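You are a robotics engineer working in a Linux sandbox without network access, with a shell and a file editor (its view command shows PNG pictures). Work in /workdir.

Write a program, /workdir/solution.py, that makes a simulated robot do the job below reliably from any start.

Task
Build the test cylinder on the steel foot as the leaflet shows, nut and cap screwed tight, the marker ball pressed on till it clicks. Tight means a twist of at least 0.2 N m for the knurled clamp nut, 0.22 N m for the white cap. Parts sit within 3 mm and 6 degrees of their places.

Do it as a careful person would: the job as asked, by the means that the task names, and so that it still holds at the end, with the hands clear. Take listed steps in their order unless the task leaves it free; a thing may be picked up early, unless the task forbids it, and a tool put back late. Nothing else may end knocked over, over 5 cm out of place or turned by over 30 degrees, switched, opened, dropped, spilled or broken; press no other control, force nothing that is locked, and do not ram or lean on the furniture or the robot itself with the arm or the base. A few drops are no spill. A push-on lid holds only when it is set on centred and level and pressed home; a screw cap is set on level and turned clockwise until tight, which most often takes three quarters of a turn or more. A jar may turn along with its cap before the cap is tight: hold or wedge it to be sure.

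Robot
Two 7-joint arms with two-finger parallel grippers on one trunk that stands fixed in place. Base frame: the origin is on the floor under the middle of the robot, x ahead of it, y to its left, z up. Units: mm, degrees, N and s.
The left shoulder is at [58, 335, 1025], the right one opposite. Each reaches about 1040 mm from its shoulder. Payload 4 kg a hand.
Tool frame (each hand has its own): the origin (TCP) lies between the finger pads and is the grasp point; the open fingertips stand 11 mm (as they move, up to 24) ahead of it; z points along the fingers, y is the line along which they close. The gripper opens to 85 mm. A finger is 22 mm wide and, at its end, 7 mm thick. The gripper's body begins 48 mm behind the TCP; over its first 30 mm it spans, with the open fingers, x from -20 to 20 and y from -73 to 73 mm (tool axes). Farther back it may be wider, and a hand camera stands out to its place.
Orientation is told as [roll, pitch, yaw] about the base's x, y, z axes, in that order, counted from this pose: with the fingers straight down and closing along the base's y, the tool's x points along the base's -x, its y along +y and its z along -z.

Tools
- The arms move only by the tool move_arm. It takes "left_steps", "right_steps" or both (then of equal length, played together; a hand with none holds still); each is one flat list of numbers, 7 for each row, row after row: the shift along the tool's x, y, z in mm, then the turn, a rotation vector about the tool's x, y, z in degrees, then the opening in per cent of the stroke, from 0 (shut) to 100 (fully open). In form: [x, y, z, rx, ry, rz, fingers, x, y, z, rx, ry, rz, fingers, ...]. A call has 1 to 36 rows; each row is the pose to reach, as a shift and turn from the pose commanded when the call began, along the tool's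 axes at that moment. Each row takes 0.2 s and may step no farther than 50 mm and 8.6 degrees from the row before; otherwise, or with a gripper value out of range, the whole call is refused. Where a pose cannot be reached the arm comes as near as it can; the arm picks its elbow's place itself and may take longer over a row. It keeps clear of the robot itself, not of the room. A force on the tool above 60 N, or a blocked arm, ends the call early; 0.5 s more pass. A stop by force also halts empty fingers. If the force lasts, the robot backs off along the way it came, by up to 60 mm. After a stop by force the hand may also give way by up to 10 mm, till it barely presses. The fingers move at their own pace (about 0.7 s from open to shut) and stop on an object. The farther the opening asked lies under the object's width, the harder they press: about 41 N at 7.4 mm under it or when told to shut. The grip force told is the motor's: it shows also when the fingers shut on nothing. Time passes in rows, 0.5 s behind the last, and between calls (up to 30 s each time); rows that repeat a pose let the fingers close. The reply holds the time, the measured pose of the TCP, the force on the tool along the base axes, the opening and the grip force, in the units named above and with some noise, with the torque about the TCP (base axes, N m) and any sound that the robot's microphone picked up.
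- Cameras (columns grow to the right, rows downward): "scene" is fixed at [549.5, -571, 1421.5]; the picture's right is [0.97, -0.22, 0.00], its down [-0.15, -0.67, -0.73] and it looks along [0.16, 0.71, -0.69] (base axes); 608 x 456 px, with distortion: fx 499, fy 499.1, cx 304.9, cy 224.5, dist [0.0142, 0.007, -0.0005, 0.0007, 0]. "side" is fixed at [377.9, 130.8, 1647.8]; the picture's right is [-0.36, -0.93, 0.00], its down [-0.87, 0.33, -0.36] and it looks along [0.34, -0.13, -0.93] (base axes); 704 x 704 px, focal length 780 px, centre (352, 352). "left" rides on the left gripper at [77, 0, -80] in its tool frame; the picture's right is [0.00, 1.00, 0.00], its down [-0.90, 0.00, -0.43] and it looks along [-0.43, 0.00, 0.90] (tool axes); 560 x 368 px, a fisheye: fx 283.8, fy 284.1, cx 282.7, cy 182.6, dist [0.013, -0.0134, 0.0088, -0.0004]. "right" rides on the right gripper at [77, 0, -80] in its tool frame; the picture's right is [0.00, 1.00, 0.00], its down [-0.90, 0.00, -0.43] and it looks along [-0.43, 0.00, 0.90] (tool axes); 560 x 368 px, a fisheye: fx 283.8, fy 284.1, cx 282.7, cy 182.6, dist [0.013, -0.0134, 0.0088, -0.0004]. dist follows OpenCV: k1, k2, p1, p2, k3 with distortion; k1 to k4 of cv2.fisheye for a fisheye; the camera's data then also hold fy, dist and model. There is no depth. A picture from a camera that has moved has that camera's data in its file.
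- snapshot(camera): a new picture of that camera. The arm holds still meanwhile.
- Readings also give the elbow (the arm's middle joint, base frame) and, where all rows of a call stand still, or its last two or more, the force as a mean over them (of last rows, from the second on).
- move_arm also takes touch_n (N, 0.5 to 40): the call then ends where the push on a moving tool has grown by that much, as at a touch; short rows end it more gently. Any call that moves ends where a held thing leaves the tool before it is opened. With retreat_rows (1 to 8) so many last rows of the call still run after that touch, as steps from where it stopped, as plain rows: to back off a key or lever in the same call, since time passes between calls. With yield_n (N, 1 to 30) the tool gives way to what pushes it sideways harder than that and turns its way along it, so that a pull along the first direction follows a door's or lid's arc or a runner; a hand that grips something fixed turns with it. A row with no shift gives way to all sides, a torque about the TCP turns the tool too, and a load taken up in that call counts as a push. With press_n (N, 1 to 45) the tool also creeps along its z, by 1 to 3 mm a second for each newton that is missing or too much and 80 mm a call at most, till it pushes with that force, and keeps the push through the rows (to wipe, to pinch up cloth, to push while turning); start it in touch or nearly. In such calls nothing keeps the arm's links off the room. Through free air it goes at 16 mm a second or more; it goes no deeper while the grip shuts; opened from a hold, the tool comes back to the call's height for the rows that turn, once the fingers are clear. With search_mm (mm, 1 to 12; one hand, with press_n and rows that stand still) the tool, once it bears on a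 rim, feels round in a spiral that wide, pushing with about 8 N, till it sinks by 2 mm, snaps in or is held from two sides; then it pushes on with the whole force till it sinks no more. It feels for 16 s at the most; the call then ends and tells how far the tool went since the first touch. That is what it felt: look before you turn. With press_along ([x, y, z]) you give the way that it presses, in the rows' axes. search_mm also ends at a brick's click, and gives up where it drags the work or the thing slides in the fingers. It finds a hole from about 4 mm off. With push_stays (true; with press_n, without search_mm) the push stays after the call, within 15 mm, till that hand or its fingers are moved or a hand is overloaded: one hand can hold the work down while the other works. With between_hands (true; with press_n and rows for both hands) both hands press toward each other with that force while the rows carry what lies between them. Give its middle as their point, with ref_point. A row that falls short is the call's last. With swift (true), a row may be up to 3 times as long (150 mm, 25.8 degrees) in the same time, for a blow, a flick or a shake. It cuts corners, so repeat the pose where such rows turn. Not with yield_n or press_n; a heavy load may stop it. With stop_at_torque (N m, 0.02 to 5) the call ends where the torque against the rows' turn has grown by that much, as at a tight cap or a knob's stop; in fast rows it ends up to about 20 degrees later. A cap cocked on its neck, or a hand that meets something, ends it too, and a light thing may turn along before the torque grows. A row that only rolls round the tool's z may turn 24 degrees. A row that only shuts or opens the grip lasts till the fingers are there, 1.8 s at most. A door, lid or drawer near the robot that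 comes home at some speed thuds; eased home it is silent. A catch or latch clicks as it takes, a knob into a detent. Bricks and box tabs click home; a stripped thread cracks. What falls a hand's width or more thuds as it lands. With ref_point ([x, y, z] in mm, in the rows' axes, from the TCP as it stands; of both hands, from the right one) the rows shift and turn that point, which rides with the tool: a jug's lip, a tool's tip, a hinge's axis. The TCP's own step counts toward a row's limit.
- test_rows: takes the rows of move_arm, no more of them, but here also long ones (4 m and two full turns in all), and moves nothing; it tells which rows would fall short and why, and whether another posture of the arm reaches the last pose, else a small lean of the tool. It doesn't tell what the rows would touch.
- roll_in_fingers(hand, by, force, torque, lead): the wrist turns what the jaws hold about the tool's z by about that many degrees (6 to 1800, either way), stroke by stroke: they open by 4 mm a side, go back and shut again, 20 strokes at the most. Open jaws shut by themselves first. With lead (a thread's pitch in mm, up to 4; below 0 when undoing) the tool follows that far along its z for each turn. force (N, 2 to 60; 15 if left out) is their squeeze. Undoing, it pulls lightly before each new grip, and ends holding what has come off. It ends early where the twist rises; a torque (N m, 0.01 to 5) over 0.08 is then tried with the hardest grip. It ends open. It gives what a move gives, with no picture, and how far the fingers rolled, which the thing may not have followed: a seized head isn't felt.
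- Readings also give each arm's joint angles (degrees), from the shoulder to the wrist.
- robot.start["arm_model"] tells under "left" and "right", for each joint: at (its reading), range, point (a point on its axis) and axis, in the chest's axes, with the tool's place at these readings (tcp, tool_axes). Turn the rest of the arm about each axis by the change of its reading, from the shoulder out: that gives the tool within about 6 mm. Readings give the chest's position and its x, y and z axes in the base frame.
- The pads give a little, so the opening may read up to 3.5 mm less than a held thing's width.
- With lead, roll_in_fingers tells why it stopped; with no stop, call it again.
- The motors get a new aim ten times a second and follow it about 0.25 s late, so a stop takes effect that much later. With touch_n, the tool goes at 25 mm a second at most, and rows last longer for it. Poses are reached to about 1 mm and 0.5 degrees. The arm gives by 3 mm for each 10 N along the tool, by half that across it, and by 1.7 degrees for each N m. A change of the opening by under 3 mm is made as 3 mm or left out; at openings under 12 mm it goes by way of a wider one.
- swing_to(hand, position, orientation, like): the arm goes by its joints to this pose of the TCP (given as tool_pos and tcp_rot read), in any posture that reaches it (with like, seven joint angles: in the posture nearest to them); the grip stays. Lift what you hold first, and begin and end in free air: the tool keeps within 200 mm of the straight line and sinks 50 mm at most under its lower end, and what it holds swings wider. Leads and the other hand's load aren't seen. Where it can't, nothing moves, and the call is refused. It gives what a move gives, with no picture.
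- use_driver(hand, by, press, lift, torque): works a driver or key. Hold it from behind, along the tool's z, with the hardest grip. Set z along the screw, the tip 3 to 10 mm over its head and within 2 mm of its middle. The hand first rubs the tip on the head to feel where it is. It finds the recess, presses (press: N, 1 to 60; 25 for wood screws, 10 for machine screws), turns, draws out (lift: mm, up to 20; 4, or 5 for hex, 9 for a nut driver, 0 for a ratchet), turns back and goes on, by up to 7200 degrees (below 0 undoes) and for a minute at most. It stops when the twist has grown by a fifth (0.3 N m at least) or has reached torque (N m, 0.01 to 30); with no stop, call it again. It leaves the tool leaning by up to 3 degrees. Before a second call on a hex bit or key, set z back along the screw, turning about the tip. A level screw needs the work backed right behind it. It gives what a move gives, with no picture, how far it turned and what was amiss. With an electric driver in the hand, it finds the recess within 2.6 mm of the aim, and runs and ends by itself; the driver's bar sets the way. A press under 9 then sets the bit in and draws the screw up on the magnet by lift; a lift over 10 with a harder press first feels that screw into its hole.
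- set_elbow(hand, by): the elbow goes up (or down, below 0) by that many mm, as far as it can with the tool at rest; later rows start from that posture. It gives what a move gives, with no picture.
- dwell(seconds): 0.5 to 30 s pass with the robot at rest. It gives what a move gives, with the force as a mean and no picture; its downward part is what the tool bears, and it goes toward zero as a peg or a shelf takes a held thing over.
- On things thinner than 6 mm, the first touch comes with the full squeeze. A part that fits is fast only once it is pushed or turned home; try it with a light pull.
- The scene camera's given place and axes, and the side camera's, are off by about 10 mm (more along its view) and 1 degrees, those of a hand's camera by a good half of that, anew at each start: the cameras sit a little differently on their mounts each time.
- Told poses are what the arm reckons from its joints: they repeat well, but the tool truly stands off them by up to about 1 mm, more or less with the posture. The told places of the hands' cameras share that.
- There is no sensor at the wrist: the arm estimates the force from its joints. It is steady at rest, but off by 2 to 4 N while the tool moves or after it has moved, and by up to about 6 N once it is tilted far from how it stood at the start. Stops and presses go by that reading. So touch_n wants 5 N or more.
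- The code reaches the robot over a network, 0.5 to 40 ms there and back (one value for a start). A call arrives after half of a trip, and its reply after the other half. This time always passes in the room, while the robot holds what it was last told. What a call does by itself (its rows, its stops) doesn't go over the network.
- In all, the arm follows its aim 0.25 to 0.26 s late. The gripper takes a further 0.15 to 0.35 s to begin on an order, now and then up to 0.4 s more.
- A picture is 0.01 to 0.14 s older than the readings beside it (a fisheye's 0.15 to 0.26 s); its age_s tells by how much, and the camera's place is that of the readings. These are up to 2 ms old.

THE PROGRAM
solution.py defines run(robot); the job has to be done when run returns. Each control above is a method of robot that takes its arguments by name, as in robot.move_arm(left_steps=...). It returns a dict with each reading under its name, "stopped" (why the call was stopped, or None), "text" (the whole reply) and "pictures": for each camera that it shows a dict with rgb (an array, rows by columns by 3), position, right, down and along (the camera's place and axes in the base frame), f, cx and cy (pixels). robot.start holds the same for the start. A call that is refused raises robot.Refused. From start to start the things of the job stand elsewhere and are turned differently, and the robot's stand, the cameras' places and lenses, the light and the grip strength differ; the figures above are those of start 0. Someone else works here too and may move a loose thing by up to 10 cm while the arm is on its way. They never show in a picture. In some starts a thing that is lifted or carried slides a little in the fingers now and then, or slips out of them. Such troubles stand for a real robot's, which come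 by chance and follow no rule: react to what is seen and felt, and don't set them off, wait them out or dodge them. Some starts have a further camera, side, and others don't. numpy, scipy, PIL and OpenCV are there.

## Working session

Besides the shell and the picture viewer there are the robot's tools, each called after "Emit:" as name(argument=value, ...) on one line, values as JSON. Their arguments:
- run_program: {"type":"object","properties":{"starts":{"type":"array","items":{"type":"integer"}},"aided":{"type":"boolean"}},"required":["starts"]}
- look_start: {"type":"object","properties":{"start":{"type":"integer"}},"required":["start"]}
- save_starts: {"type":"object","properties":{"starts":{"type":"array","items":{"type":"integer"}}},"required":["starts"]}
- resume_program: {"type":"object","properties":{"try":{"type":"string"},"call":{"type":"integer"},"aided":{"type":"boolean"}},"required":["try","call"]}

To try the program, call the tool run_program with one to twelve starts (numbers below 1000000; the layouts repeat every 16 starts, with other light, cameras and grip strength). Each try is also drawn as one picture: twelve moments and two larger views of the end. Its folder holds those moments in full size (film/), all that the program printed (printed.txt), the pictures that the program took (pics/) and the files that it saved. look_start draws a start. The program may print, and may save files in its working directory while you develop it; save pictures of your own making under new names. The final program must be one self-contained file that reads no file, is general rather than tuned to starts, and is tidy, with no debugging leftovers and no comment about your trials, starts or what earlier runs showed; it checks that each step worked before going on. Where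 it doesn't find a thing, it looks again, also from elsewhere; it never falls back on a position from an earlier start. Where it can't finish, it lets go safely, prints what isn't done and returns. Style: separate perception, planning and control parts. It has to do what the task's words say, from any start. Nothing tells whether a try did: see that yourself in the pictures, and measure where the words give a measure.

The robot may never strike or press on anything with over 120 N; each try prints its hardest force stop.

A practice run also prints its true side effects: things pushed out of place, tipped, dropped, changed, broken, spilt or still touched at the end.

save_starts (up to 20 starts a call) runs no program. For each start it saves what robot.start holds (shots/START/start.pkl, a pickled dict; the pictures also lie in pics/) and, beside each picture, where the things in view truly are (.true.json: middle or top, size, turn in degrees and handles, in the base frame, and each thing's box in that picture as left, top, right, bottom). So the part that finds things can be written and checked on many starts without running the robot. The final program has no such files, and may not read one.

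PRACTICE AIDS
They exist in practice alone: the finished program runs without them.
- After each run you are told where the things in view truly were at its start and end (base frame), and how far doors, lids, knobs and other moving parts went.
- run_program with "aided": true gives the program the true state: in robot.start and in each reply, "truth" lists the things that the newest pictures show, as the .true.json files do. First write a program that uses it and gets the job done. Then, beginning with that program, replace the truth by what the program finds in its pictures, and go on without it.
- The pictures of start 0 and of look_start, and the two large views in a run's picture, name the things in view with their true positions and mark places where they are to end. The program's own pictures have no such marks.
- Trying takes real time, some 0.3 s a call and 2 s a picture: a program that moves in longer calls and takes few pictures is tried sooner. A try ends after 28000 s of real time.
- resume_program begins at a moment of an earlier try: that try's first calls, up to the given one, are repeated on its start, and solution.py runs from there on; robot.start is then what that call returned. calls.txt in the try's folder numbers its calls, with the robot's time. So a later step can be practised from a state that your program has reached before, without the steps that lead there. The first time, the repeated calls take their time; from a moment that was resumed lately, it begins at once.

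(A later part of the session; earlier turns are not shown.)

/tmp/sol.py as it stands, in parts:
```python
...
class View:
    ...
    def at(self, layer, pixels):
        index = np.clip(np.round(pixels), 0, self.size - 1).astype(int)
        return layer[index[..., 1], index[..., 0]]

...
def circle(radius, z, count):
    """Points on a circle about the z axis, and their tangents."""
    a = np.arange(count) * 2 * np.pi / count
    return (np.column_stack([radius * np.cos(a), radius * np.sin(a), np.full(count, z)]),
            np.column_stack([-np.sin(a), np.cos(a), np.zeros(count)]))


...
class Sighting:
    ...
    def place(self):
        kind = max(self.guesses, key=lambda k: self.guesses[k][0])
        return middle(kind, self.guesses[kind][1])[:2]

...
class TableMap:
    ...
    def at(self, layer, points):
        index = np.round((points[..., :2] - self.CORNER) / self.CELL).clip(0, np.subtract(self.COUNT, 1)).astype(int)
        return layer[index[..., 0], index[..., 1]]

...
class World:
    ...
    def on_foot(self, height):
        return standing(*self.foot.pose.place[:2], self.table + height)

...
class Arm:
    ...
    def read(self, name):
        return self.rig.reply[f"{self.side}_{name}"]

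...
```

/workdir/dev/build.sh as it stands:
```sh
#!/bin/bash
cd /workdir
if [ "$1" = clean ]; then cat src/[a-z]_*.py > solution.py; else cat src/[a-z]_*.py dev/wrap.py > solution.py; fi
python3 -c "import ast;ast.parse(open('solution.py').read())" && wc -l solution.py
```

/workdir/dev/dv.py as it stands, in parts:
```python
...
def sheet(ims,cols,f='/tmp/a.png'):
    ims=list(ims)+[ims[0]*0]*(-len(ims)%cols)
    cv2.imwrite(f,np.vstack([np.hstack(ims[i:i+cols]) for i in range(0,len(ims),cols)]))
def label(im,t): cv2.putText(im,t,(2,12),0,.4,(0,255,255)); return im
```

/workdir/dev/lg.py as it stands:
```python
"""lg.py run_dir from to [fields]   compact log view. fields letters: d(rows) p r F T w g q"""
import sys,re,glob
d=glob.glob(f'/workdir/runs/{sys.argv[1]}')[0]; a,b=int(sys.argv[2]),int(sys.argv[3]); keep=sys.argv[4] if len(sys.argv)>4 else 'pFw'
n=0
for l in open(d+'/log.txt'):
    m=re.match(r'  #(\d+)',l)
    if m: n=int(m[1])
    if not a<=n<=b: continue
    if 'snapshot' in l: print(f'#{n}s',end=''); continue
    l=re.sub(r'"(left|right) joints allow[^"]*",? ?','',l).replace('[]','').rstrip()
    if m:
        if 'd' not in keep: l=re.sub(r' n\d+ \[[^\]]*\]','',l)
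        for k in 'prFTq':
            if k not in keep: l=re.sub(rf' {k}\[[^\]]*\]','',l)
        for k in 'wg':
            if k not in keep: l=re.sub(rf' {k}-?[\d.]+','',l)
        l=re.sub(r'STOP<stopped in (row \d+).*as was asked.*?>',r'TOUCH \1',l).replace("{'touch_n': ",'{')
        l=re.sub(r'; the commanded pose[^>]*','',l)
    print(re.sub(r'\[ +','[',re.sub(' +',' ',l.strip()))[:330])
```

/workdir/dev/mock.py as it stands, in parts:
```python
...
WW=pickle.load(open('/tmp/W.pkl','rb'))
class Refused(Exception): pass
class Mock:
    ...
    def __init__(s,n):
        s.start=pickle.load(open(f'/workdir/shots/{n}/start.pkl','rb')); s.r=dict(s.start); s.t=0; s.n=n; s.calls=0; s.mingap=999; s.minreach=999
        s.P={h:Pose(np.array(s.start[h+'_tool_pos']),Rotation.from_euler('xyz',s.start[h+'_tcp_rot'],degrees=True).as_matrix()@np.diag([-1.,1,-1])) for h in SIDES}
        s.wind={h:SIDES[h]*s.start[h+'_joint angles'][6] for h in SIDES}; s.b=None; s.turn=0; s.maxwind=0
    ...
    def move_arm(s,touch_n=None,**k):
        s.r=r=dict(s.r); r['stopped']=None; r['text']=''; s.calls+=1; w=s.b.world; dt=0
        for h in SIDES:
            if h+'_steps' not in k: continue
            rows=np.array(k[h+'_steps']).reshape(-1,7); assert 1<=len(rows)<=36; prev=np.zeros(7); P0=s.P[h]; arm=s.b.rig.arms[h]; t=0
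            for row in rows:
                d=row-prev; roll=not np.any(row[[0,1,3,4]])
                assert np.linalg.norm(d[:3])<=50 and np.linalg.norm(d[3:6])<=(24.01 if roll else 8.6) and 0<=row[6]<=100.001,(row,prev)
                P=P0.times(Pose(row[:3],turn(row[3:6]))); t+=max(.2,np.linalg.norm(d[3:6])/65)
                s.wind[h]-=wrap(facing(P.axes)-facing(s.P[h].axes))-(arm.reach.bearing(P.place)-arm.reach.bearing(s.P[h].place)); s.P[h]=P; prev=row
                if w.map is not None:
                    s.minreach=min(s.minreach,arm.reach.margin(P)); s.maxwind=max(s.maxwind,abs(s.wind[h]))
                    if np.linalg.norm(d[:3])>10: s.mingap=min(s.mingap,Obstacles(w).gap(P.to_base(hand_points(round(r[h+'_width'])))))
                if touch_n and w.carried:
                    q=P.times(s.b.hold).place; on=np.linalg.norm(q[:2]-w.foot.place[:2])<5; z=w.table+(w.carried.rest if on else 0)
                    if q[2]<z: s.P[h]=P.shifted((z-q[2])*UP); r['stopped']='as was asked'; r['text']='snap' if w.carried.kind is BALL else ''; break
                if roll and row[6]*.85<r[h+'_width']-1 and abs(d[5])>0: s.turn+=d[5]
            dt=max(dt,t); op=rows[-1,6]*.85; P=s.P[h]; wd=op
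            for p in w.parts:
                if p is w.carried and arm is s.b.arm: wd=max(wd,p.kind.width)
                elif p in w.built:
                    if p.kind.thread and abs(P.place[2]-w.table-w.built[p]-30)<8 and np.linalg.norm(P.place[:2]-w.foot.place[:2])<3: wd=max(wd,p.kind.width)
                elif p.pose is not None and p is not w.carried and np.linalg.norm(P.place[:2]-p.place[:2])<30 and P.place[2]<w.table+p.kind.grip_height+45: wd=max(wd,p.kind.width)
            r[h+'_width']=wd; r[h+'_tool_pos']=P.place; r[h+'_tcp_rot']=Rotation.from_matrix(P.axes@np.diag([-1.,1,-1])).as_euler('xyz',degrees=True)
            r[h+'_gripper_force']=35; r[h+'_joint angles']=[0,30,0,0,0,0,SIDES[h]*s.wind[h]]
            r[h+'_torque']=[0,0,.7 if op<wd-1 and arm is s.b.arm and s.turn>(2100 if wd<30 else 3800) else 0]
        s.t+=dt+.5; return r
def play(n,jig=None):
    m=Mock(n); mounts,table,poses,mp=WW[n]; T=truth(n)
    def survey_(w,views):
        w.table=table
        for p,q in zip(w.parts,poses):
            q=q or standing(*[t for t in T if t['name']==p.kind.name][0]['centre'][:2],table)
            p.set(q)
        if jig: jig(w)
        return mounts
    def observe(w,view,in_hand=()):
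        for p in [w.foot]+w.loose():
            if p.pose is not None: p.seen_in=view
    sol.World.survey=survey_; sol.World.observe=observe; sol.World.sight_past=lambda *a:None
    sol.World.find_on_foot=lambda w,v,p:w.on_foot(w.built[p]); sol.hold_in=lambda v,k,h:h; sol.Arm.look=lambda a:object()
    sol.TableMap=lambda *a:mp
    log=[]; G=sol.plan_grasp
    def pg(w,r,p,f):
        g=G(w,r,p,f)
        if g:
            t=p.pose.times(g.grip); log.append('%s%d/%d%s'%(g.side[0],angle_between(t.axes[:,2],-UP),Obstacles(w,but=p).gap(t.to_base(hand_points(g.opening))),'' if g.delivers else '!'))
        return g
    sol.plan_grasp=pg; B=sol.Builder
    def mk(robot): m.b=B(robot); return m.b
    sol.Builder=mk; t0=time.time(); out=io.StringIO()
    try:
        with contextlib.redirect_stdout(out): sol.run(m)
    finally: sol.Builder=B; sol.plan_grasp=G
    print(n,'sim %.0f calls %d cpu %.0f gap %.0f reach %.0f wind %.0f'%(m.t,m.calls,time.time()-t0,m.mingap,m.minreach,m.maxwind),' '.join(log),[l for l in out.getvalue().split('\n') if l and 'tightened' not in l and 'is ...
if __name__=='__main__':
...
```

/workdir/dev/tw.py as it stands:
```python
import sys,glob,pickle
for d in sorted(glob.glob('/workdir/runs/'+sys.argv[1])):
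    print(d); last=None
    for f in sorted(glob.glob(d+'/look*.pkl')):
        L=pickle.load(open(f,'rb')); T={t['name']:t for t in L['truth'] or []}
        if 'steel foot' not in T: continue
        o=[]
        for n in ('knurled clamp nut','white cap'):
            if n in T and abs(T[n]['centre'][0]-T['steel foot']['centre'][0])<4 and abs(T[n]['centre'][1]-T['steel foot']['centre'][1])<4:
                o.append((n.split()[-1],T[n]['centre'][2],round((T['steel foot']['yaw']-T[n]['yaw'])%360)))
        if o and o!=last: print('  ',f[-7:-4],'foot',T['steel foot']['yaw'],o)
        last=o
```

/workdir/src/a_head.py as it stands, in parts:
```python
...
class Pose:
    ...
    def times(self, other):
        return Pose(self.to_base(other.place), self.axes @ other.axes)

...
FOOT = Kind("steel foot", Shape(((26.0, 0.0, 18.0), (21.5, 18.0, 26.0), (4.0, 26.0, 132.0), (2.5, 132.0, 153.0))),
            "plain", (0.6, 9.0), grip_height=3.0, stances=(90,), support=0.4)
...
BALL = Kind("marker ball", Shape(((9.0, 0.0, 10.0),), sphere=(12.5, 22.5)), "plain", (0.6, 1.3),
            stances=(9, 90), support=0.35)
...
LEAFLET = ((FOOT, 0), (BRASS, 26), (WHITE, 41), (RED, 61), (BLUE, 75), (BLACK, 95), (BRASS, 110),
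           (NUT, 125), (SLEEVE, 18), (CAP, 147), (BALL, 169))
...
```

```bash
cd /workdir; ls /tmp/W.pkl; python3 - <<'E'
s=open('dev/mock.py').read()
s=s.replace("            dt=max(dt,t);","            if w.carried and w.carried.kind is BALL and np.linalg.norm(s.P[h].times(s.b.hold).place-w.on_foot(169).place)<2: r['text']='snap'\n            dt=max(dt,t);")
s=s.replace("    sol.TableMap=lambda *a:mp\n","    mp2=TM.__new__(TM); vars(mp2).update(vars(mp)); sol.TableMap=lambda *a:mp2\n").replace("class Refused","TM=sol.TableMap\nclass Refused",1)
s=s.replace("s.minreach=min(","s.minroom=min(s.minroom,w.map.at(w.map.room,P.times(s.b.hold).place)) if w.carried else s.minroom; s.minreach=min(").replace("s.minreach=999","s.minreach=s.minroom=999").replace("' '.join(log),","'room %.0f'%m.minroom,' '.join(log),")
open('dev/mock.py','w').write(s)
E
nproc; for i in 0 4 8 12; do python3 dev/mock.py $i $((i+1)) $((i+2)) $((i+3)) > /tmp/m$i.txt 2>&1 & done; wait; cat /tmp/m0.txt /tmp/m4.txt /tmp/m8.txt /tmp/m12.txt | cut -c1-220
```

```text
/tmp/W.pkl
2
0 sim 502 calls 259 cpu 12 gap 7 reach 19 wind 128 room 57 l45/23 l45/22 r45/24 r45/29 r45/65 r45/20 r45/42 l45/106 l45/33 r1/266 []
1 sim 499 calls 259 cpu 12 gap 7 reach 29 wind 128 room 46 r45/32 r45/40 r45/153 r45/85 l45/19 l45/21 l45/19 r45/388 r45/45 l1/62 []
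2 sim 701 calls 333 cpu 25 gap 7 reach 13 wind 128 room 86 l45/21 l45/22 l45/27 l45/38 l45/10 l45/23 l45/26 l45/35 l45/35 l45/61 l45/61 l45/261 ['knurled clamp nut: the white cap is nowhere to be seen', 'white cap: the w
3 sim 495 calls 255 cpu 5 gap 7 reach 15 wind 128 room 76 r45/21 r45/19 r45/19 l45/22 l45/24 l45/58 l45/26 l45/44 l45/128 l1/30 []
4 sim 504 calls 259 cpu 12 gap 7 reach 5 wind 128 room 48 r45/23 r45/144 r45/20 l45/23 l45/31 r45/74 r45/122 r45/118 r45/28 r0/64 []
5 sim 519 calls 264 cpu 13 gap 7 reach 3 wind 164 room 52 r45/21 l45/23 l44/109 l45/45 l44/60 l45/47 l45/31 r45/95 r45/61 r14/198 ['SWING']
6 sim 493 calls 256 cpu 12 gap 7 reach 42 wind 128 room 76 l45/21 l45/28 l45/26 l45/21 l45/20 l45/20 l45/40 l45/20 l45/55 l0/156 []
7 sim 499 calls 259 cpu 8 gap 7 reach 23 wind 128 room 57 r45/27 r45/24 r45/33 r45/19 l45/34 l45/146 l45/164 r45/94 r45/134 r1/409 []
8 sim 515 calls 256 cpu 14 gap 7 reach 22 wind 168 room 48 r45/25 r45/28 r45/21 r45/27 r45/40 r45/32 r45/102 l45/61 l45/333 r1/24 ['SWING']
9 sim 507 calls 252 cpu 13 gap 7 reach 43 wind 128 room 76 l45/31 l45/24 l45/62 l45/27 l45/12 l45/22 l45/42 r45/130 r45/22 r1/240 []
10 sim 494 calls 258 cpu 11 gap 7 reach 16 wind 128 room 76 l45/28 l45/23 l45/21 l45/44 l45/28 l45/61 l45/38 l45/13 l45/177 r1/12 []
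11 sim 505 calls 259 cpu 8 gap 7 reach -18 wind 131 room 67 r45/23 r45/25 r45/108 r45/16 r45/116 r45/57 r45/57 r45/21 l45/185 l14/86 []
12 sim 501 calls 253 cpu 13 gap 7 reach 26 wind 128 room 57 l45/20 l45/38 r45/36 r45/21 r45/19 r45/39 r45/34 r45/152 r45/14 l0/59 []
13 sim 512 calls 257 cpu 12 gap 7 reach 14 wind 153 room 67 r45/30 r45/45 r45/23 r45/23 l45/76 l45/104 l45/68 r45/166 r45/20 l1/90 []
14 sim 513 calls 259 cpu 12 gap 7 reach 6 wind 128 room 0 l45/110 l45/19 l45/24 l45/17 l45/39 l45/21 l45/138 l45/132 l45/93 l1/101 []
15 sim 500 calls 258 cpu 8 gap 7 reach 33 wind 128 room 57 r45/51 r45/21 r45/24 r45/21 l45/63 l45/22 r45/27 r45/119 r45/93 r1/252 []
```

```bash
cd /workdir; grep -n "make_room\|set_down" runs/014_start2/log.txt | head; cat > /tmp/t3.py <<'E'
import sys; sys.path.insert(0,'/workdir/dev')
from mock import *
ims=[]
for n in (14,2,1,8):
    mounts,table,poses,mp=WW[n]
    im=cv2.cvtColor(np.clip(mp.room*3,0,255).astype(np.uint8),cv2.COLOR_GRAY2BGR); im[np.isfinite(mp.heights)]=(0,0,200)
    im=cv2.resize(im,None,fx=3,fy=3,interpolation=cv2.INTER_NEAREST)
    for (k,_),q in zip(LEAFLET,poses):
        if q: c=(q.place[:2]-mp.CORNER)/10*3; cv2.circle(im,(int(c[1]),int(c[0])),int(k.shape.radius*.3),(255,0,0) if k is FOOT else (0,160,0),-1)
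    ims.append(label(im[30:260][::-1,::-1].copy(),str(n)))
sheet(ims,2)
E
python3 /tmp/t3.py
```

```text
316:>make_room  steel foot
331:>set_down 
338:>make_room  steel foot
353:>set_down 
```

View /tmp/a.png

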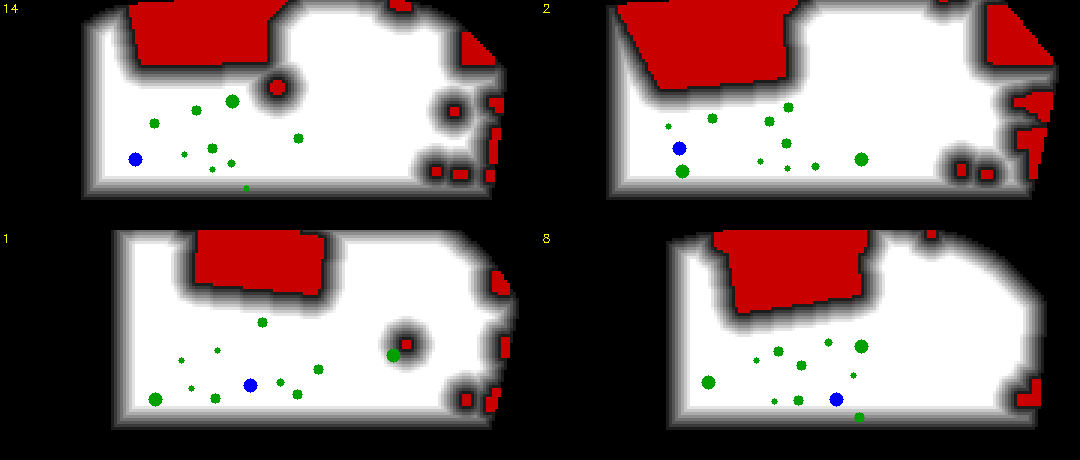

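```bash
cd /workdir; dev/build.sh
```

```text
2048 solution.py
```

Emit:
run_program(starts=[0,3,4,10], aided=true)

```text
start 0: the program ran to its end; ended at 553 s after 329 calls; force stops 0; side effects: none; picture: runs/018_start0/film.png
truly, at the start (base frame, mm): steel foot middle [648.0, 148.0, 817.0], turned 130.0 degrees; brass weight middle [729.0, 7.0, 747.0], turned -65.0 degrees; white spacer middle [660.0, 62.0, 750.0], turned 167.0 degrees; red damper middle [757.0, 97.0, 747.0], turned -140.0 degrees; blue logger middle [631.0, -37.0, 750.0], turned -18.0 degrees; black spacer middle [595.0, 46.0, 747.0], turned -153.0 degrees; brass weight middle [743.0, -109.0, 747.0], turned -175.0 degrees; wooden sleeve middle [885.0, 80.0, 808.0], turned -164.0 degrees; knurled clamp nut middle [670.0, -102.0, 747.0], turned -149.0 degrees; white cap middle [681.0, 273.0, 755.0], turned 77.0 degrees; marker ball middle [655.0, -231.0, 752.0], turned -47.0 degrees
truly, at the end (base frame, mm): steel foot middle [648.0, 148.0, 817.0], turned 129.0 degrees; brass weight middle [648.0, 148.0, 857.0], turned -57.0 degrees; white spacer middle [648.0, 147.0, 791.0], turned 179.0 degrees; red damper middle [647.0, 147.0, 808.0], turned -134.0 degrees; blue logger middle [648.0, 147.0, 825.0], turned -9.0 degrees; black spacer middle [648.0, 147.0, 842.0], turned -152.0 degrees; brass weight middle [647.0, 148.0, 773.0], turned -155.0 degrees; wooden sleeve middle [648.0, 148.0, 826.0], turned -166.0 degrees; knurled clamp nut middle [648.0, 148.0, 872.0], turned -163.0 degrees; white cap middle [648.0, 148.0, 902.0], turned 25.0 degrees; marker ball middle [648.0, 148.0, 927.0], turned -146.0 degrees; processor module middle [595.0, -605.0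, 749.0], turned -90.0 degrees; sensor board middle [580.0, -690.0, 747.0], turned -96.0 degrees
The test cylinder is built.

start 3: the program ran to its end; ended at 577 s after 327 calls; force stops 0; side effects: none; picture: runs/018_start3/film.png
truly, at the start (base frame, mm): steel foot middle [591.0, -80.0, 817.0], turned -153.0 degrees; brass weight middle [635.0, 335.0, 747.0], turned -131.0 degrees; white spacer middle [716.0, 180.0, 750.0], turned 46.0 degrees; red damper middle [714.0, -100.0, 747.0], turned 38.0 degrees; blue logger middle [725.0, 348.0, 750.0], turned -170.0 degrees; black spacer middle [764.0, 99.0, 747.0], turned 103.0 degrees; brass weight middle [772.0, -302.0, 747.0], turned -172.0 degrees; wooden sleeve middle [652.0, -229.0, 808.0], turned 174.0 degrees; knurled clamp nut middle [784.0, 166.0, 747.0], turned -180.0 degrees; white cap middle [716.0, 249.0, 755.0], turned 69.0 degrees; marker ball middle [661.0, 36.0, 752.0], turned 104.0 degrees
truly, at the end (base frame, mm): steel foot middle [592.0, -78.0, 817.0], turned -155.0 degrees; brass weight middle [591.0, -78.0, 773.0], turned -172.0 degrees; white spacer middle [592.0, -77.0, 791.0], turned 1.0 degrees; red damper middle [592.0, -78.0, 808.0], turned 33.0 degrees; blue logger middle [592.0, -78.0, 825.0], turned 147.0 degrees; black spacer middle [592.0, -78.0, 842.0], turned 79.0 degrees; brass weight middle [592.0, -78.0, 857.0], turned -162.0 degrees; wooden sleeve middle [591.0, -78.0, 826.0], turned 179.0 degrees; knurled clamp nut middle [592.0, -78.0, 872.0], turned 117.0 degrees; white cap middle [592.0, -78.0, 902.0], turned -10.0 degrees; marker ball middle [592.0, -78.0, 927.0], turned 139.0 degrees; processor module middle [595.0, -605.0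, 749.0], turned -90.0 degrees; sensor board middle [580.0, -690.0, 747.0], turned -96.0 degrees
The test cylinder is built.

start 4: the program ran to its end; ended at 592 s after 336 calls; force stops 0; side effects: none; picture: runs/018_start4/film.png
truly, at the start (base frame, mm): steel foot middle [560.0, 176.0, 817.0], turned -35.0 degrees; brass weight middle [658.0, -102.0, 747.0], turned -65.0 degrees; white spacer middle [540.0, -383.0, 750.0], turned -128.0 degrees; red damper middle [656.0, 86.0, 747.0], turned -90.0 degrees; blue logger middle [859.0, 101.0, 750.0], turned 179.0 degrees; black spacer middle [590.0, 295.0, 747.0], turned 80.0 degrees; brass weight middle [782.0, -227.0, 747.0], turned 75.0 degrees; wooden sleeve middle [783.0, 34.0, 808.0], turned -128.0 degrees; knurled clamp nut middle [609.0, -170.0, 747.0], turned -15.0 degrees; white cap middle [715.0, 243.0, 755.0], turned -120.0 degrees; marker ball middle [647.0, 4.0, 752.0], turned -71.0 degrees
truly, at the end (base frame, mm): steel foot middle [561.0, 177.0, 817.0], turned -34.0 degrees; brass weight middle [561.0, 177.0, 773.0], turned -42.0 degrees; white spacer middle [561.0, 177.0, 791.0], turned -118.0 degrees; red damper middle [561.0, 176.0, 808.0], turned -37.0 degrees; blue logger middle [562.0, 177.0, 825.0], turned 180.0 degrees; black spacer middle [561.0, 176.0, 842.0], turned 52.0 degrees; brass weight middle [561.0, 176.0, 857.0], turned 63.0 degrees; wooden sleeve middle [561.0, 176.0, 826.0], turned -110.0 degrees; knurled clamp nut middle [561.0, 177.0, 872.0], turned -59.0 degrees; white cap middle [561.0, 177.0, 902.0], turned -171.0 degrees; marker ball middle [561.0, 177.0, 927.0], turned -140.0 degrees; processor module middle [595.0, -655.0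, 749.0], turned -90.0 degrees; sensor board middle [580.0, -740.0, 747.0], turned -96.0 degrees
The test cylinder is built.

start 10: the program ran to its end; ended at 611 s after 345 calls; force stops 0; side effects: none; picture: runs/018_start10/film.png
truly, at the start (base frame, mm): steel foot middle [659.0, -50.0, 817.0], turned -57.0 degrees; brass weight middle [828.0, 373.0, 747.0], turned -65.0 degrees; white spacer middle [621.0, -230.0, 750.0], turned -22.0 degrees; red damper middle [658.0, 39.0, 747.0], turned -70.0 degrees; blue logger middle [596.0, 118.0, 750.0], turned 160.0 degrees; black spacer middle [849.0, 289.0, 747.0], turned -141.0 degrees; brass weight middle [584.0, 20.0, 747.0], turned -72.0 degrees; wooden sleeve middle [746.0, -44.0, 808.0], turned 169.0 degrees; knurled clamp nut middle [720.0, 317.0, 747.0], turned 2.0 degrees; white cap middle [722.0, 212.0, 755.0], turned 150.0 degrees; marker ball middle [631.0, -143.0, 752.0], turned -46.0 degrees
truly, at the end (base frame, mm): steel foot middle [660.0, -49.0, 817.0], turned -57.0 degrees; brass weight middle [660.0, -49.0, 857.0], turned -98.0 degrees; white spacer middle [659.0, -49.0, 791.0], turned -9.0 degrees; red damper middle [660.0, -49.0, 808.0], turned -40.0 degrees; blue logger middle [660.0, -49.0, 825.0], turned 143.0 degrees; black spacer middle [660.0, -49.0, 842.0], turned -179.0 degrees; brass weight middle [659.0, -49.0, 773.0], turned -81.0 degrees; wooden sleeve middle [660.0, -49.0, 826.0], turned 157.0 degrees; knurled clamp nut middle [660.0, -49.0, 872.0], turned -58.0 degrees; white cap middle [660.0, -49.0, 902.0], turned 83.0 degrees; marker ball middle [660.0, -49.0, 927.0], turned -157.0 degrees; sensor board middle [580.0, -640.0, 747.0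], turned -96.0 degrees; processor module middle [595.0, -555.0, 749.0], turned -90.0 degrees
black spacer: the part slipped from the left hand
The test cylinder is built.
```

```bash
cd /workdir; python3 dev/st.py '018*'; cat dev/pr.py | head -20; for s in 0 3 4 10; do python3 dev/lg.py 018_start$s 0 999 pF | awk '/>press/{f=1} f{print} />release/{if(f)exit}' | grep -c '#'; done; grep -h -A0 "observe" runs/018_start4/log.txt | grep -o "steel:[^]]*][^]]*]" | awk -F'err' '{print $2}' | tr -s ' ' | tr '\n' ' '
```

```text
018_start0 grip 41.2 minq2 20 maxq 138 nudges {} | bra-1.8 whi+2.5 red-1.1 blu-2.2 bla-1.3 bra-1.5 knu+6.6 knuT-1.0 woo-1.3 whi+0.7 whiT-1.6 mar+0.8
     #146 hold knu d[-2.9 0.3 2.4] a0.9; #323 snap
018_start10 grip 39.4 minq2 20 maxq 170 nudges {} | bra-2.1 whi+0.8 red-2.1 blu-1.8 bla-0.6 bra-1.6 knu+5.7 knuT-1.4 woo-1.9 whi+2.1 whiT-1.7 mar+0.2
     #102  the held thing left the tool; #103 the part slipped from the left hand; #313 swing; #339 snap
018_start3 grip 45.3 minq2 14 maxq 145 nudges {} | bra-1.2 whi+0.5 red-0.4 blu-0.5 bla+0.1 bra-1.1 knu+5.4 knuT-1.0 woo-0.2 whi+2.3 whiT-0.5 mar+0.8
     #77 swing; #321 snap
018_start4 grip 32.5 minq2 20 maxq 110 nudges {} | bra-0.8 whi-0.6 red-2.5 blu-2.0 bla+1.5 bra-2.2 knu+4.8 knuT-1.8 woo-0.9 whi+1.4 whiT-1.9 mar+0.2
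     #67 hold red NONE; #70 hold red NONE; #249 hold whi d[-4.9 -0.5 5.2] a3.1; #250  the held thing left the tool; #251 the part slipped from the right hand; #330 snap
import sys,re,glob,numpy as np
for d in sorted(glob.glob('/workdir/runs/'+sys.argv[1])):
    on=False
    for l in open(d+'/log.txt'):
        if l.startswith('>press'): on=True; p0=None; print('\n',d[-10:],end=' '); continue
        if l.startswith('OFFSET'): print(l.strip(),end=' ')
        if on and l[0] in '<>': on=False
        m=on and re.search(r' p\[([^\]]*)\] r\[([^\]]*)\] F\[([^\]]*)\]',l)
        if m:
            p,r,F=[np.array(x.split(','),float) for x in m.groups()]
            if p0 is None: p0=p; hd=np.radians(r[2]-r[0]+180); A=np.array([[np.cos(hd),np.sin(hd),0],[-np.sin(hd),np.cos(hd),0],[0,0,1]])
            q=A@(p-p0); print('(%.1f %.1f %.1f|%.0f%s)'%(*q,F[2],' SNAP'*('snap' in l)),end='')
11
13
15
14
[-0.8 -0.4 0.2] [-0.4 0.6 0.2] [-0. -0.6 0.2] [-0.1 -0.1 0.2] [0.4 0.2 0.2] [-0. 0.3 0.2] [-0. -0.7 0.2] [-0.6 0.9 0.2] [1. 1. 0.2] [-0.6 0.1 0.2] [-0.6 0.6 0.2] [ 0.2 -0.2 0.2] [-0.7 0.1 0.2] [ 0.2 -0.5 0.2] [-1. -0.2 0.2] [-0.4 -0.4 0.2] [0.2 1.7 0.2] [ 0.3 -0.9 0.2] [-0. 0.3 0.2] [-0.1 -1.1 0.2] [-0.2 -0.4 0.2] [-0.5 -1.1 0.2] [ 0.2 -1.9 0.2] [-0.9 -0.6 0.2] [-0.6 -1.4 0.2] [-0.2 -0.1 0.2] [-0.6 -1.3 0.2] [-0.3 -1.2 0.2] [-0.6 -0.7 0.2] 
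```

Emit:
run_program(starts=[12,13,14,15], aided=true)

```text
start 12: the program ran to its end; ended at 632 s after 338 calls; force stops 0; side effects: none; picture: runs/019_start12/film.png
truly, at the start (base frame, mm): steel foot middle [614.0, 54.0, 817.0], turned -94.0 degrees; brass weight middle [661.0, 139.0, 747.0], turned 141.0 degrees; white spacer middle [650.0, -78.0, 750.0], turned -162.0 degrees; red damper middle [815.0, -385.0, 747.0], turned 161.0 degrees; blue logger middle [752.0, 258.0, 750.0], turned 36.0 degrees; black spacer middle [666.0, 274.0, 747.0], turned 167.0 degrees; brass weight middle [750.0, -286.0, 747.0], turned -103.0 degrees; wooden sleeve middle [639.0, -175.0, 808.0], turned -155.0 degrees; knurled clamp nut middle [626.0, 324.0, 747.0], turned 79.0 degrees; white cap middle [714.0, 50.0, 755.0], turned 54.0 degrees; marker ball middle [566.0, 176.0, 752.0], turned -129.0 degrees
truly, at the end (base frame, mm): steel foot middle [613.0, 53.0, 817.0], turned -90.0 degrees; brass weight middle [612.0, 54.0, 773.0], turned 171.0 degrees; white spacer middle [612.0, 53.0, 791.0], turned -154.0 degrees; red damper middle [612.0, 54.0, 808.0], turned -162.0 degrees; blue logger middle [613.0, 54.0, 825.0], turned 27.0 degrees; black spacer middle [612.0, 54.0, 842.0], turned 152.0 degrees; brass weight middle [613.0, 54.0, 857.0], turned -79.0 degrees; wooden sleeve middle [612.0, 53.0, 826.0], turned -135.0 degrees; knurled clamp nut middle [613.0, 53.0, 872.0], turned 33.0 degrees; white cap middle [613.0, 53.0, 902.0], turned -43.0 degrees; marker ball middle [613.0, 53.0, 927.0], turned 126.0 degrees; processor module middle [595.0, -655.0, 749.0], turned -90.0 degrees; sensor board middle [580.0, -740.0,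 747.0], turned -96.0 degrees
The test cylinder is built.

start 13: the program ran to its end; ended at 616 s after 373 calls; force stops 0; side effects: none; picture: runs/019_start13/film.png
truly, at the start (base frame, mm): steel foot middle [562.0, 81.0, 817.0], turned -169.0 degrees; brass weight middle [715.0, 192.0, 747.0], turned 54.0 degrees; white spacer middle [705.0, 66.0, 750.0], turned 159.0 degrees; red damper middle [679.0, -80.0, 747.0], turned -31.0 degrees; blue logger middle [721.0, 273.0, 750.0], turned -54.0 degrees; black spacer middle [780.0, 417.0, 747.0], turned 116.0 degrees; brass weight middle [557.0, -131.0, 747.0], turned 25.0 degrees; wooden sleeve middle [749.0, -107.0, 808.0], turned 88.0 degrees; knurled clamp nut middle [810.0, 104.0, 747.0], turned -123.0 degrees; white cap middle [593.0, 316.0, 755.0], turned 11.0 degrees; marker ball middle [597.0, 248.0, 752.0], turned -12.0 degrees
truly, at the end (base frame, mm): steel foot middle [563.0, 81.0, 817.0], turned -173.0 degrees; brass weight middle [563.0, 81.0, 773.0], turned 33.0 degrees; white spacer middle [563.0, 81.0, 791.0], turned 159.0 degrees; red damper middle [563.0, 80.0, 808.0], turned -15.0 degrees; blue logger middle [563.0, 80.0, 825.0], turned -66.0 degrees; black spacer middle [563.0, 81.0, 842.0], turned 57.0 degrees; brass weight middle [563.0, 80.0, 857.0], turned 14.0 degrees; wooden sleeve middle [562.0, 81.0, 826.0], turned 109.0 degrees; knurled clamp nut middle [563.0, 81.0, 872.0], turned 180.0 degrees; white cap middle [563.0, 81.0, 902.0], turned -78.0 degrees; marker ball middle [563.0, 81.0, 927.0], turned 111.0 degrees; sensor board middle [580.0, -590.0, 747.0], turned -96.0 degrees; processor module middle [595.0, -505.0, 749.0], turned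 -90.0 degrees
The test cylinder is built.

start 14: the program ran to its end; ended at 646 s after 353 calls; force stops 0; side effects: none; picture: runs/019_start14/film.png
truly, at the start (base frame, mm): steel foot middle [633.0, 445.0, 817.0], turned 114.0 degrees; brass weight middle [757.0, 385.0, 747.0], turned -147.0 degrees; white spacer middle [621.0, 129.0, 750.0], turned -133.0 degrees; red damper middle [799.0, 245.0, 747.0], turned -129.0 degrees; blue logger middle [673.0, 192.0, 750.0], turned 77.0 degrees; black spacer middle [605.0, 191.0, 747.0], turned -106.0 degrees; brass weight middle [706.0, -94.0, 747.0], turned 116.0 degrees; wooden sleeve middle [872.0, -28.0, 808.0], turned -2.0 degrees; knurled clamp nut middle [539.0, 79.0, 747.0], turned -77.0 degrees; white cap middle [829.0, 126.0, 755.0], turned -77.0 degrees; marker ball middle [657.0, 268.0, 752.0], turned 102.0 degrees
truly, at the end (base frame, mm): steel foot middle [633.0, 446.0, 817.0], turned 110.0 degrees; brass weight middle [633.0, 446.0, 857.0], turned -151.0 degrees; white spacer middle [633.0, 446.0, 791.0], turned -152.0 degrees; red damper middle [633.0, 446.0, 808.0], turned -119.0 degrees; blue logger middle [633.0, 446.0, 825.0], turned 63.0 degrees; black spacer middle [633.0, 446.0, 842.0], turned -90.0 degrees; brass weight middle [633.0, 446.0, 773.0], turned 155.0 degrees; wooden sleeve middle [633.0, 446.0, 826.0], turned 40.0 degrees; knurled clamp nut middle [633.0, 446.0, 872.0], turned -57.0 degrees; white cap middle [633.0, 446.0, 902.0], turned -93.0 degrees; marker ball middle [633.0, 446.0, 927.0], turned -142.0 degrees; sensor board middle [580.0, -640.0, 747.0], turned -96.0 degrees; processor module middle [595.0, -555.0, 749.0], turned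 -90.0 degrees
The test cylinder is built.

start 15: the program ran to its end; ended at 569 s after 335 calls; force stops 0; side effects: none; picture: runs/019_start15/film.png
truly, at the start (base frame, mm): steel foot middle [551.0, 262.0, 817.0], turned -7.0 degrees; brass weight middle [681.0, 173.0, 747.0], turned 34.0 degrees; white spacer middle [704.0, -21.0, 750.0], turned 17.0 degrees; red damper middle [868.0, -57.0, 747.0], turned -119.0 degrees; blue logger middle [590.0, 392.0, 750.0], turned 34.0 degrees; black spacer middle [690.0, 380.0, 747.0], turned -6.0 degrees; brass weight middle [588.0, 75.0, 747.0], turned 94.0 degrees; wooden sleeve middle [717.0, -115.0, 808.0], turned 73.0 degrees; knurled clamp nut middle [588.0, 184.0, 747.0], turned 122.0 degrees; white cap middle [798.0, 33.0, 755.0], turned 91.0 degrees; marker ball middle [592.0, -68.0, 752.0], turned 172.0 degrees; processor module middle [595.0, -555.0, 749.0], turned -90.0 degrees; sensor board middle [580.0, -640.0, 747.0], turned -96.0 degrees
truly, at the end (base frame, mm): steel foot middle [553.0, 262.0, 817.0], turned -7.0 degrees; brass weight middle [553.0, 261.0, 773.0], turned 44.0 degrees; white spacer middle [553.0, 262.0, 791.0], turned 70.0 degrees; red damper middle [553.0, 262.0, 808.0], turned -59.0 degrees; blue logger middle [553.0, 262.0, 825.0], turned 36.0 degrees; black spacer middle [553.0, 262.0, 842.0], turned -60.0 degrees; brass weight middle [553.0, 262.0, 857.0], turned 71.0 degrees; wooden sleeve middle [553.0, 261.0, 826.0], turned 105.0 degrees; knurled clamp nut middle [553.0, 262.0, 872.0], turned 89.0 degrees; white cap middle [553.0, 262.0, 902.0], turned 73.0 degrees; marker ball middle [553.0, 262.0, 927.0], turned -132.0 degrees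; sensor board middle [580.0, -640.0, 747.0], turned -96.0 degrees; processor module middle [595.0, -555.0, 749.0], turned -90.0 degrees
The test cylinder is built.
```

```bash
cd /workdir; python3 dev/st.py '019*'; python3 dev/tw.py '01[89]*' 2>&1 | cut -c1-250 | head -30; python3 dev/pr.py '01[89]*' | cut -c1-260
```

```text
019_start12 grip 24.6 minq2 20 maxq 169 nudges {} | bra-1.3 whi+0.3 red-0.8 blu-1.8 bla+0.3 bra-1.2 knu+5.4 knuT-1.3 woo-1.2 whi+1.6 whiT-1.3 mar+0.6
     #58 swing; #332 snap
019_start13 grip 34.6 minq2 18 maxq 147 nudges {} | bra-1.2 whi+0.3 red-0.8 blu-2.8 bla-0.8 bra-1.7 knu+6.2 knuT-0.7 woo-0.9 whi+1.3 whiT-0.9 mar+0.6
     #135 lost knurled; #367 snap
019_start14 grip 31.7 minq2 8 maxq 159 nudges {} | bra+0.4 whi-0.7 red-1.4 blu-2.1 bla+0.5 bra-0.9 knu+5.6 knuT-1.6 woo-0.5 whi+1.8 whiT-1.4 mar+0.3
     #136 lost knurled; #230 swing; #270 swing; #273 swing; #347 snap
019_start15 grip 38.4 minq2 20 maxq 87 nudges {'bla@107': 2} | bra+0.6 whi+0.1 red-0.6 blu-0.3 bla+0.8 bra-1.8 knu+6.1 knuT-1.0 woo-0.6 whi+1.2 whiT-1.3 mar+0.1
     #329 snap
/workdir/runs/018_start0
   146 foot 130.0 [('nut', 909.0, 260)]
   152 foot 130.0 [('nut', 880.0, 260)]
   209 foot 130.0 [('nut', 872.0, 292)]
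   242 foot 130.0 [('nut', 872.0, 292), ('cap', 917.0, 65)]
   248 foot 130.0 [('nut', 872.0, 292), ('cap', 905.0, 65)]
   298 foot 129.0 [('nut', 872.0, 292), ('cap', 902.0, 104)]
/workdir/runs/018_start10
   158 foot -57.0 [('nut', 908.0, 332)]
   164 foot -56.0 [('nut', 880.0, 333)]
   225 foot -56.0 [('nut', 872.0, 1)]
   256 foot -56.0 [('nut', 872.0, 1), ('cap', 916.0, 176)]
   262 foot -56.0 [('nut', 872.0, 1), ('cap', 905.0, 176)]
   311 foot -57.0 [('nut', 872.0, 1), ('cap', 902.0, 220)]
/workdir/runs/018_start3
   146 foot -153.0 [('nut', 908.0, 36)]
   152 foot -153.0 [('nut', 880.0, 36)]
   162 foot -153.0 [('nut', 880.0, 35)]
   210 foot -154.0 [('nut', 872.0, 88)]
   241 foot -154.0 [('nut', 872.0, 88), ('cap', 916.0, 167)]
   247 foot -154.0 [('nut', 872.0, 88), ('cap', 905.0, 167)]
   296 foot -155.0 [('nut', 872.0, 88), ('cap', 902.0, 215)]
/workdir/runs/018_start4
   145 foot -35.0 [('nut', 909.0, 337)]
   151 foot -35.0 [('nut', 880.0, 337)]
   221 foot -35.0 [('nut', 872.0, 25)]
   254 foot -35.0 [('nut', 872.0, 25), ('cap', 905.0, 90)]
   263 foot -35.0 [('nut', 872.0, 25), ('cap', 905.0, 91)]
   303 foot -34.0 [('nut', 872.0, 25), ('cap', 902.0, 137)]
/workdir/runs/019_start12

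 018_start0 (0.0 0.0 0.0|1)(0.1 0.1 -1.9|2)(0.3 0.0 -3.7|4)(0.2 -0.1 -3.8|5)(0.3 -0.1 -4.1|7)(0.9 -0.1 -4.6|8)(0.7 -0.2 -4.7|9)(0.3 0.0 -4.8|10)(-0.0 0.1 -5.1|13)(-0.3 -0.0 -10.8|8 SNAP)(-0.3 0.1 -10.6|2)
 18_start10 (0.0 0.0 0.0|1)(-1.1 -0.2 -2.1|2)(0.5 -0.1 -3.4|3)(-0.3 -0.6 -4.6|1)(0.0 1.0 -7.6|2)(-0.3 -0.2 -8.2|4)(-0.2 -0.2 -8.2|6)(0.5 0.2 -8.4|8)(0.2 -0.2 -8.5|10)(0.3 -0.1 -8.6|12)(0.5 -0.3 -8.6|15)(0.1 -0.3 -8.9|16)(0.3 -0.3 -9.8|18 SNAP)(0.3 0.1 -9.4|2)
 018_start3 (0.0 0.0 0.0|2)(0.2 -0.1 -1.7|2)(0.5 -0.3 -3.1|3)(-0.1 -0.1 -3.2|5)(0.6 -0.1 -3.5|7)(-0.9 0.5 -8.0|3)(0.2 -0.3 -8.4|6)(0.1 -0.3 -8.5|9)(0.3 -0.3 -8.6|12)(0.1 -0.2 -8.7|14)(0.1 -0.2 -8.8|16)(0.5 -0.3 -9.4|17 SNAP)(0.8 -0.4 -9.1|3)
 018_start4 (0.0 0.0 0.0|0)(-0.1 0.0 -2.0|0)(0.7 0.4 -4.1|-1)(-0.0 -0.3 -6.0|1)(0.1 0.2 -7.6|-2)(-0.4 -0.1 -10.0|-1)(0.4 -0.1 -10.1|-0)(-0.1 0.0 -10.3|3)(0.6 -0.1 -10.8|5)(0.6 -0.0 -11.0|8)(0.6 -0.0 -11.1|9)(0.4 -0.1 -11.2|10)(0.3 0.1 -11.7|12)(0.8 -0.1 -12.5|
 19_start12 (0.0 0.0 0.0|-1)(0.2 -0.1 -2.1|-1)(0.3 0.3 -3.3|1)(0.3 0.4 -3.6|2)(0.1 0.3 -3.8|4)(-0.8 -0.1 -8.9|-0)(0.5 -0.2 -9.2|4)(0.3 -0.3 -9.4|7)(0.4 -0.2 -9.5|9)(0.2 -0.1 -9.6|11)(0.6 0.2 -10.7|13 SNAP)(1.0 0.3 -10.4|-1)
 19_start13 (0.0 0.0 0.0|-0)(0.1 -0.3 -1.7|2)(0.4 -0.1 -1.7|7)(0.2 -0.2 -1.7|11)(0.1 -0.2 -1.8|13)(-0.1 -0.2 -1.9|17)(-0.0 -0.1 -1.9|20)(0.0 -0.1 -1.7|2)(0.0 -0.2 0.2|-0)(-0.9 0.7 0.0|-0)(-1.0 0.4 -1.7|4)(-1.1 0.4 -1.7|7)(-0.9 0.6 -1.7|11)(-1.2 0.5 -1.9|15)(-1
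 19_start14 (0.0 0.0 0.0|2)(-0.1 -0.1 -1.1|2)(0.1 0.0 -2.9|3)(0.8 0.2 -3.7|5)(-0.5 -0.2 -6.9|3)(0.3 0.0 -8.3|5)(0.3 0.1 -8.4|10)(0.3 0.1 -8.5|12)(0.3 0.0 -8.7|16)(0.1 0.0 -8.8|19)(0.7 -0.2 -9.7|21 SNAP)(0.9 -0.3 -9.5|5)
 19_start15 (0.0 0.0 0.0|3)(-0.8 0.5 -2.4|2)(0.2 -0.2 -2.9|4)(0.8 0.5 -4.2|6)(0.7 0.6 -4.4|7)(0.5 0.4 -4.5|9)(-0.9 -0.1 -8.7|6)(0.1 0.5 -8.8|7)(0.3 0.5 -8.9|9)(0.2 0.3 -9.0|11)(0.4 0.3 -9.1|13)(0.4 0.2 -9.2|15)(0.3 0.3 -9.3|16)(0.4 0.2 -10.5|18 SNAP)(0.5 0.8 -
```

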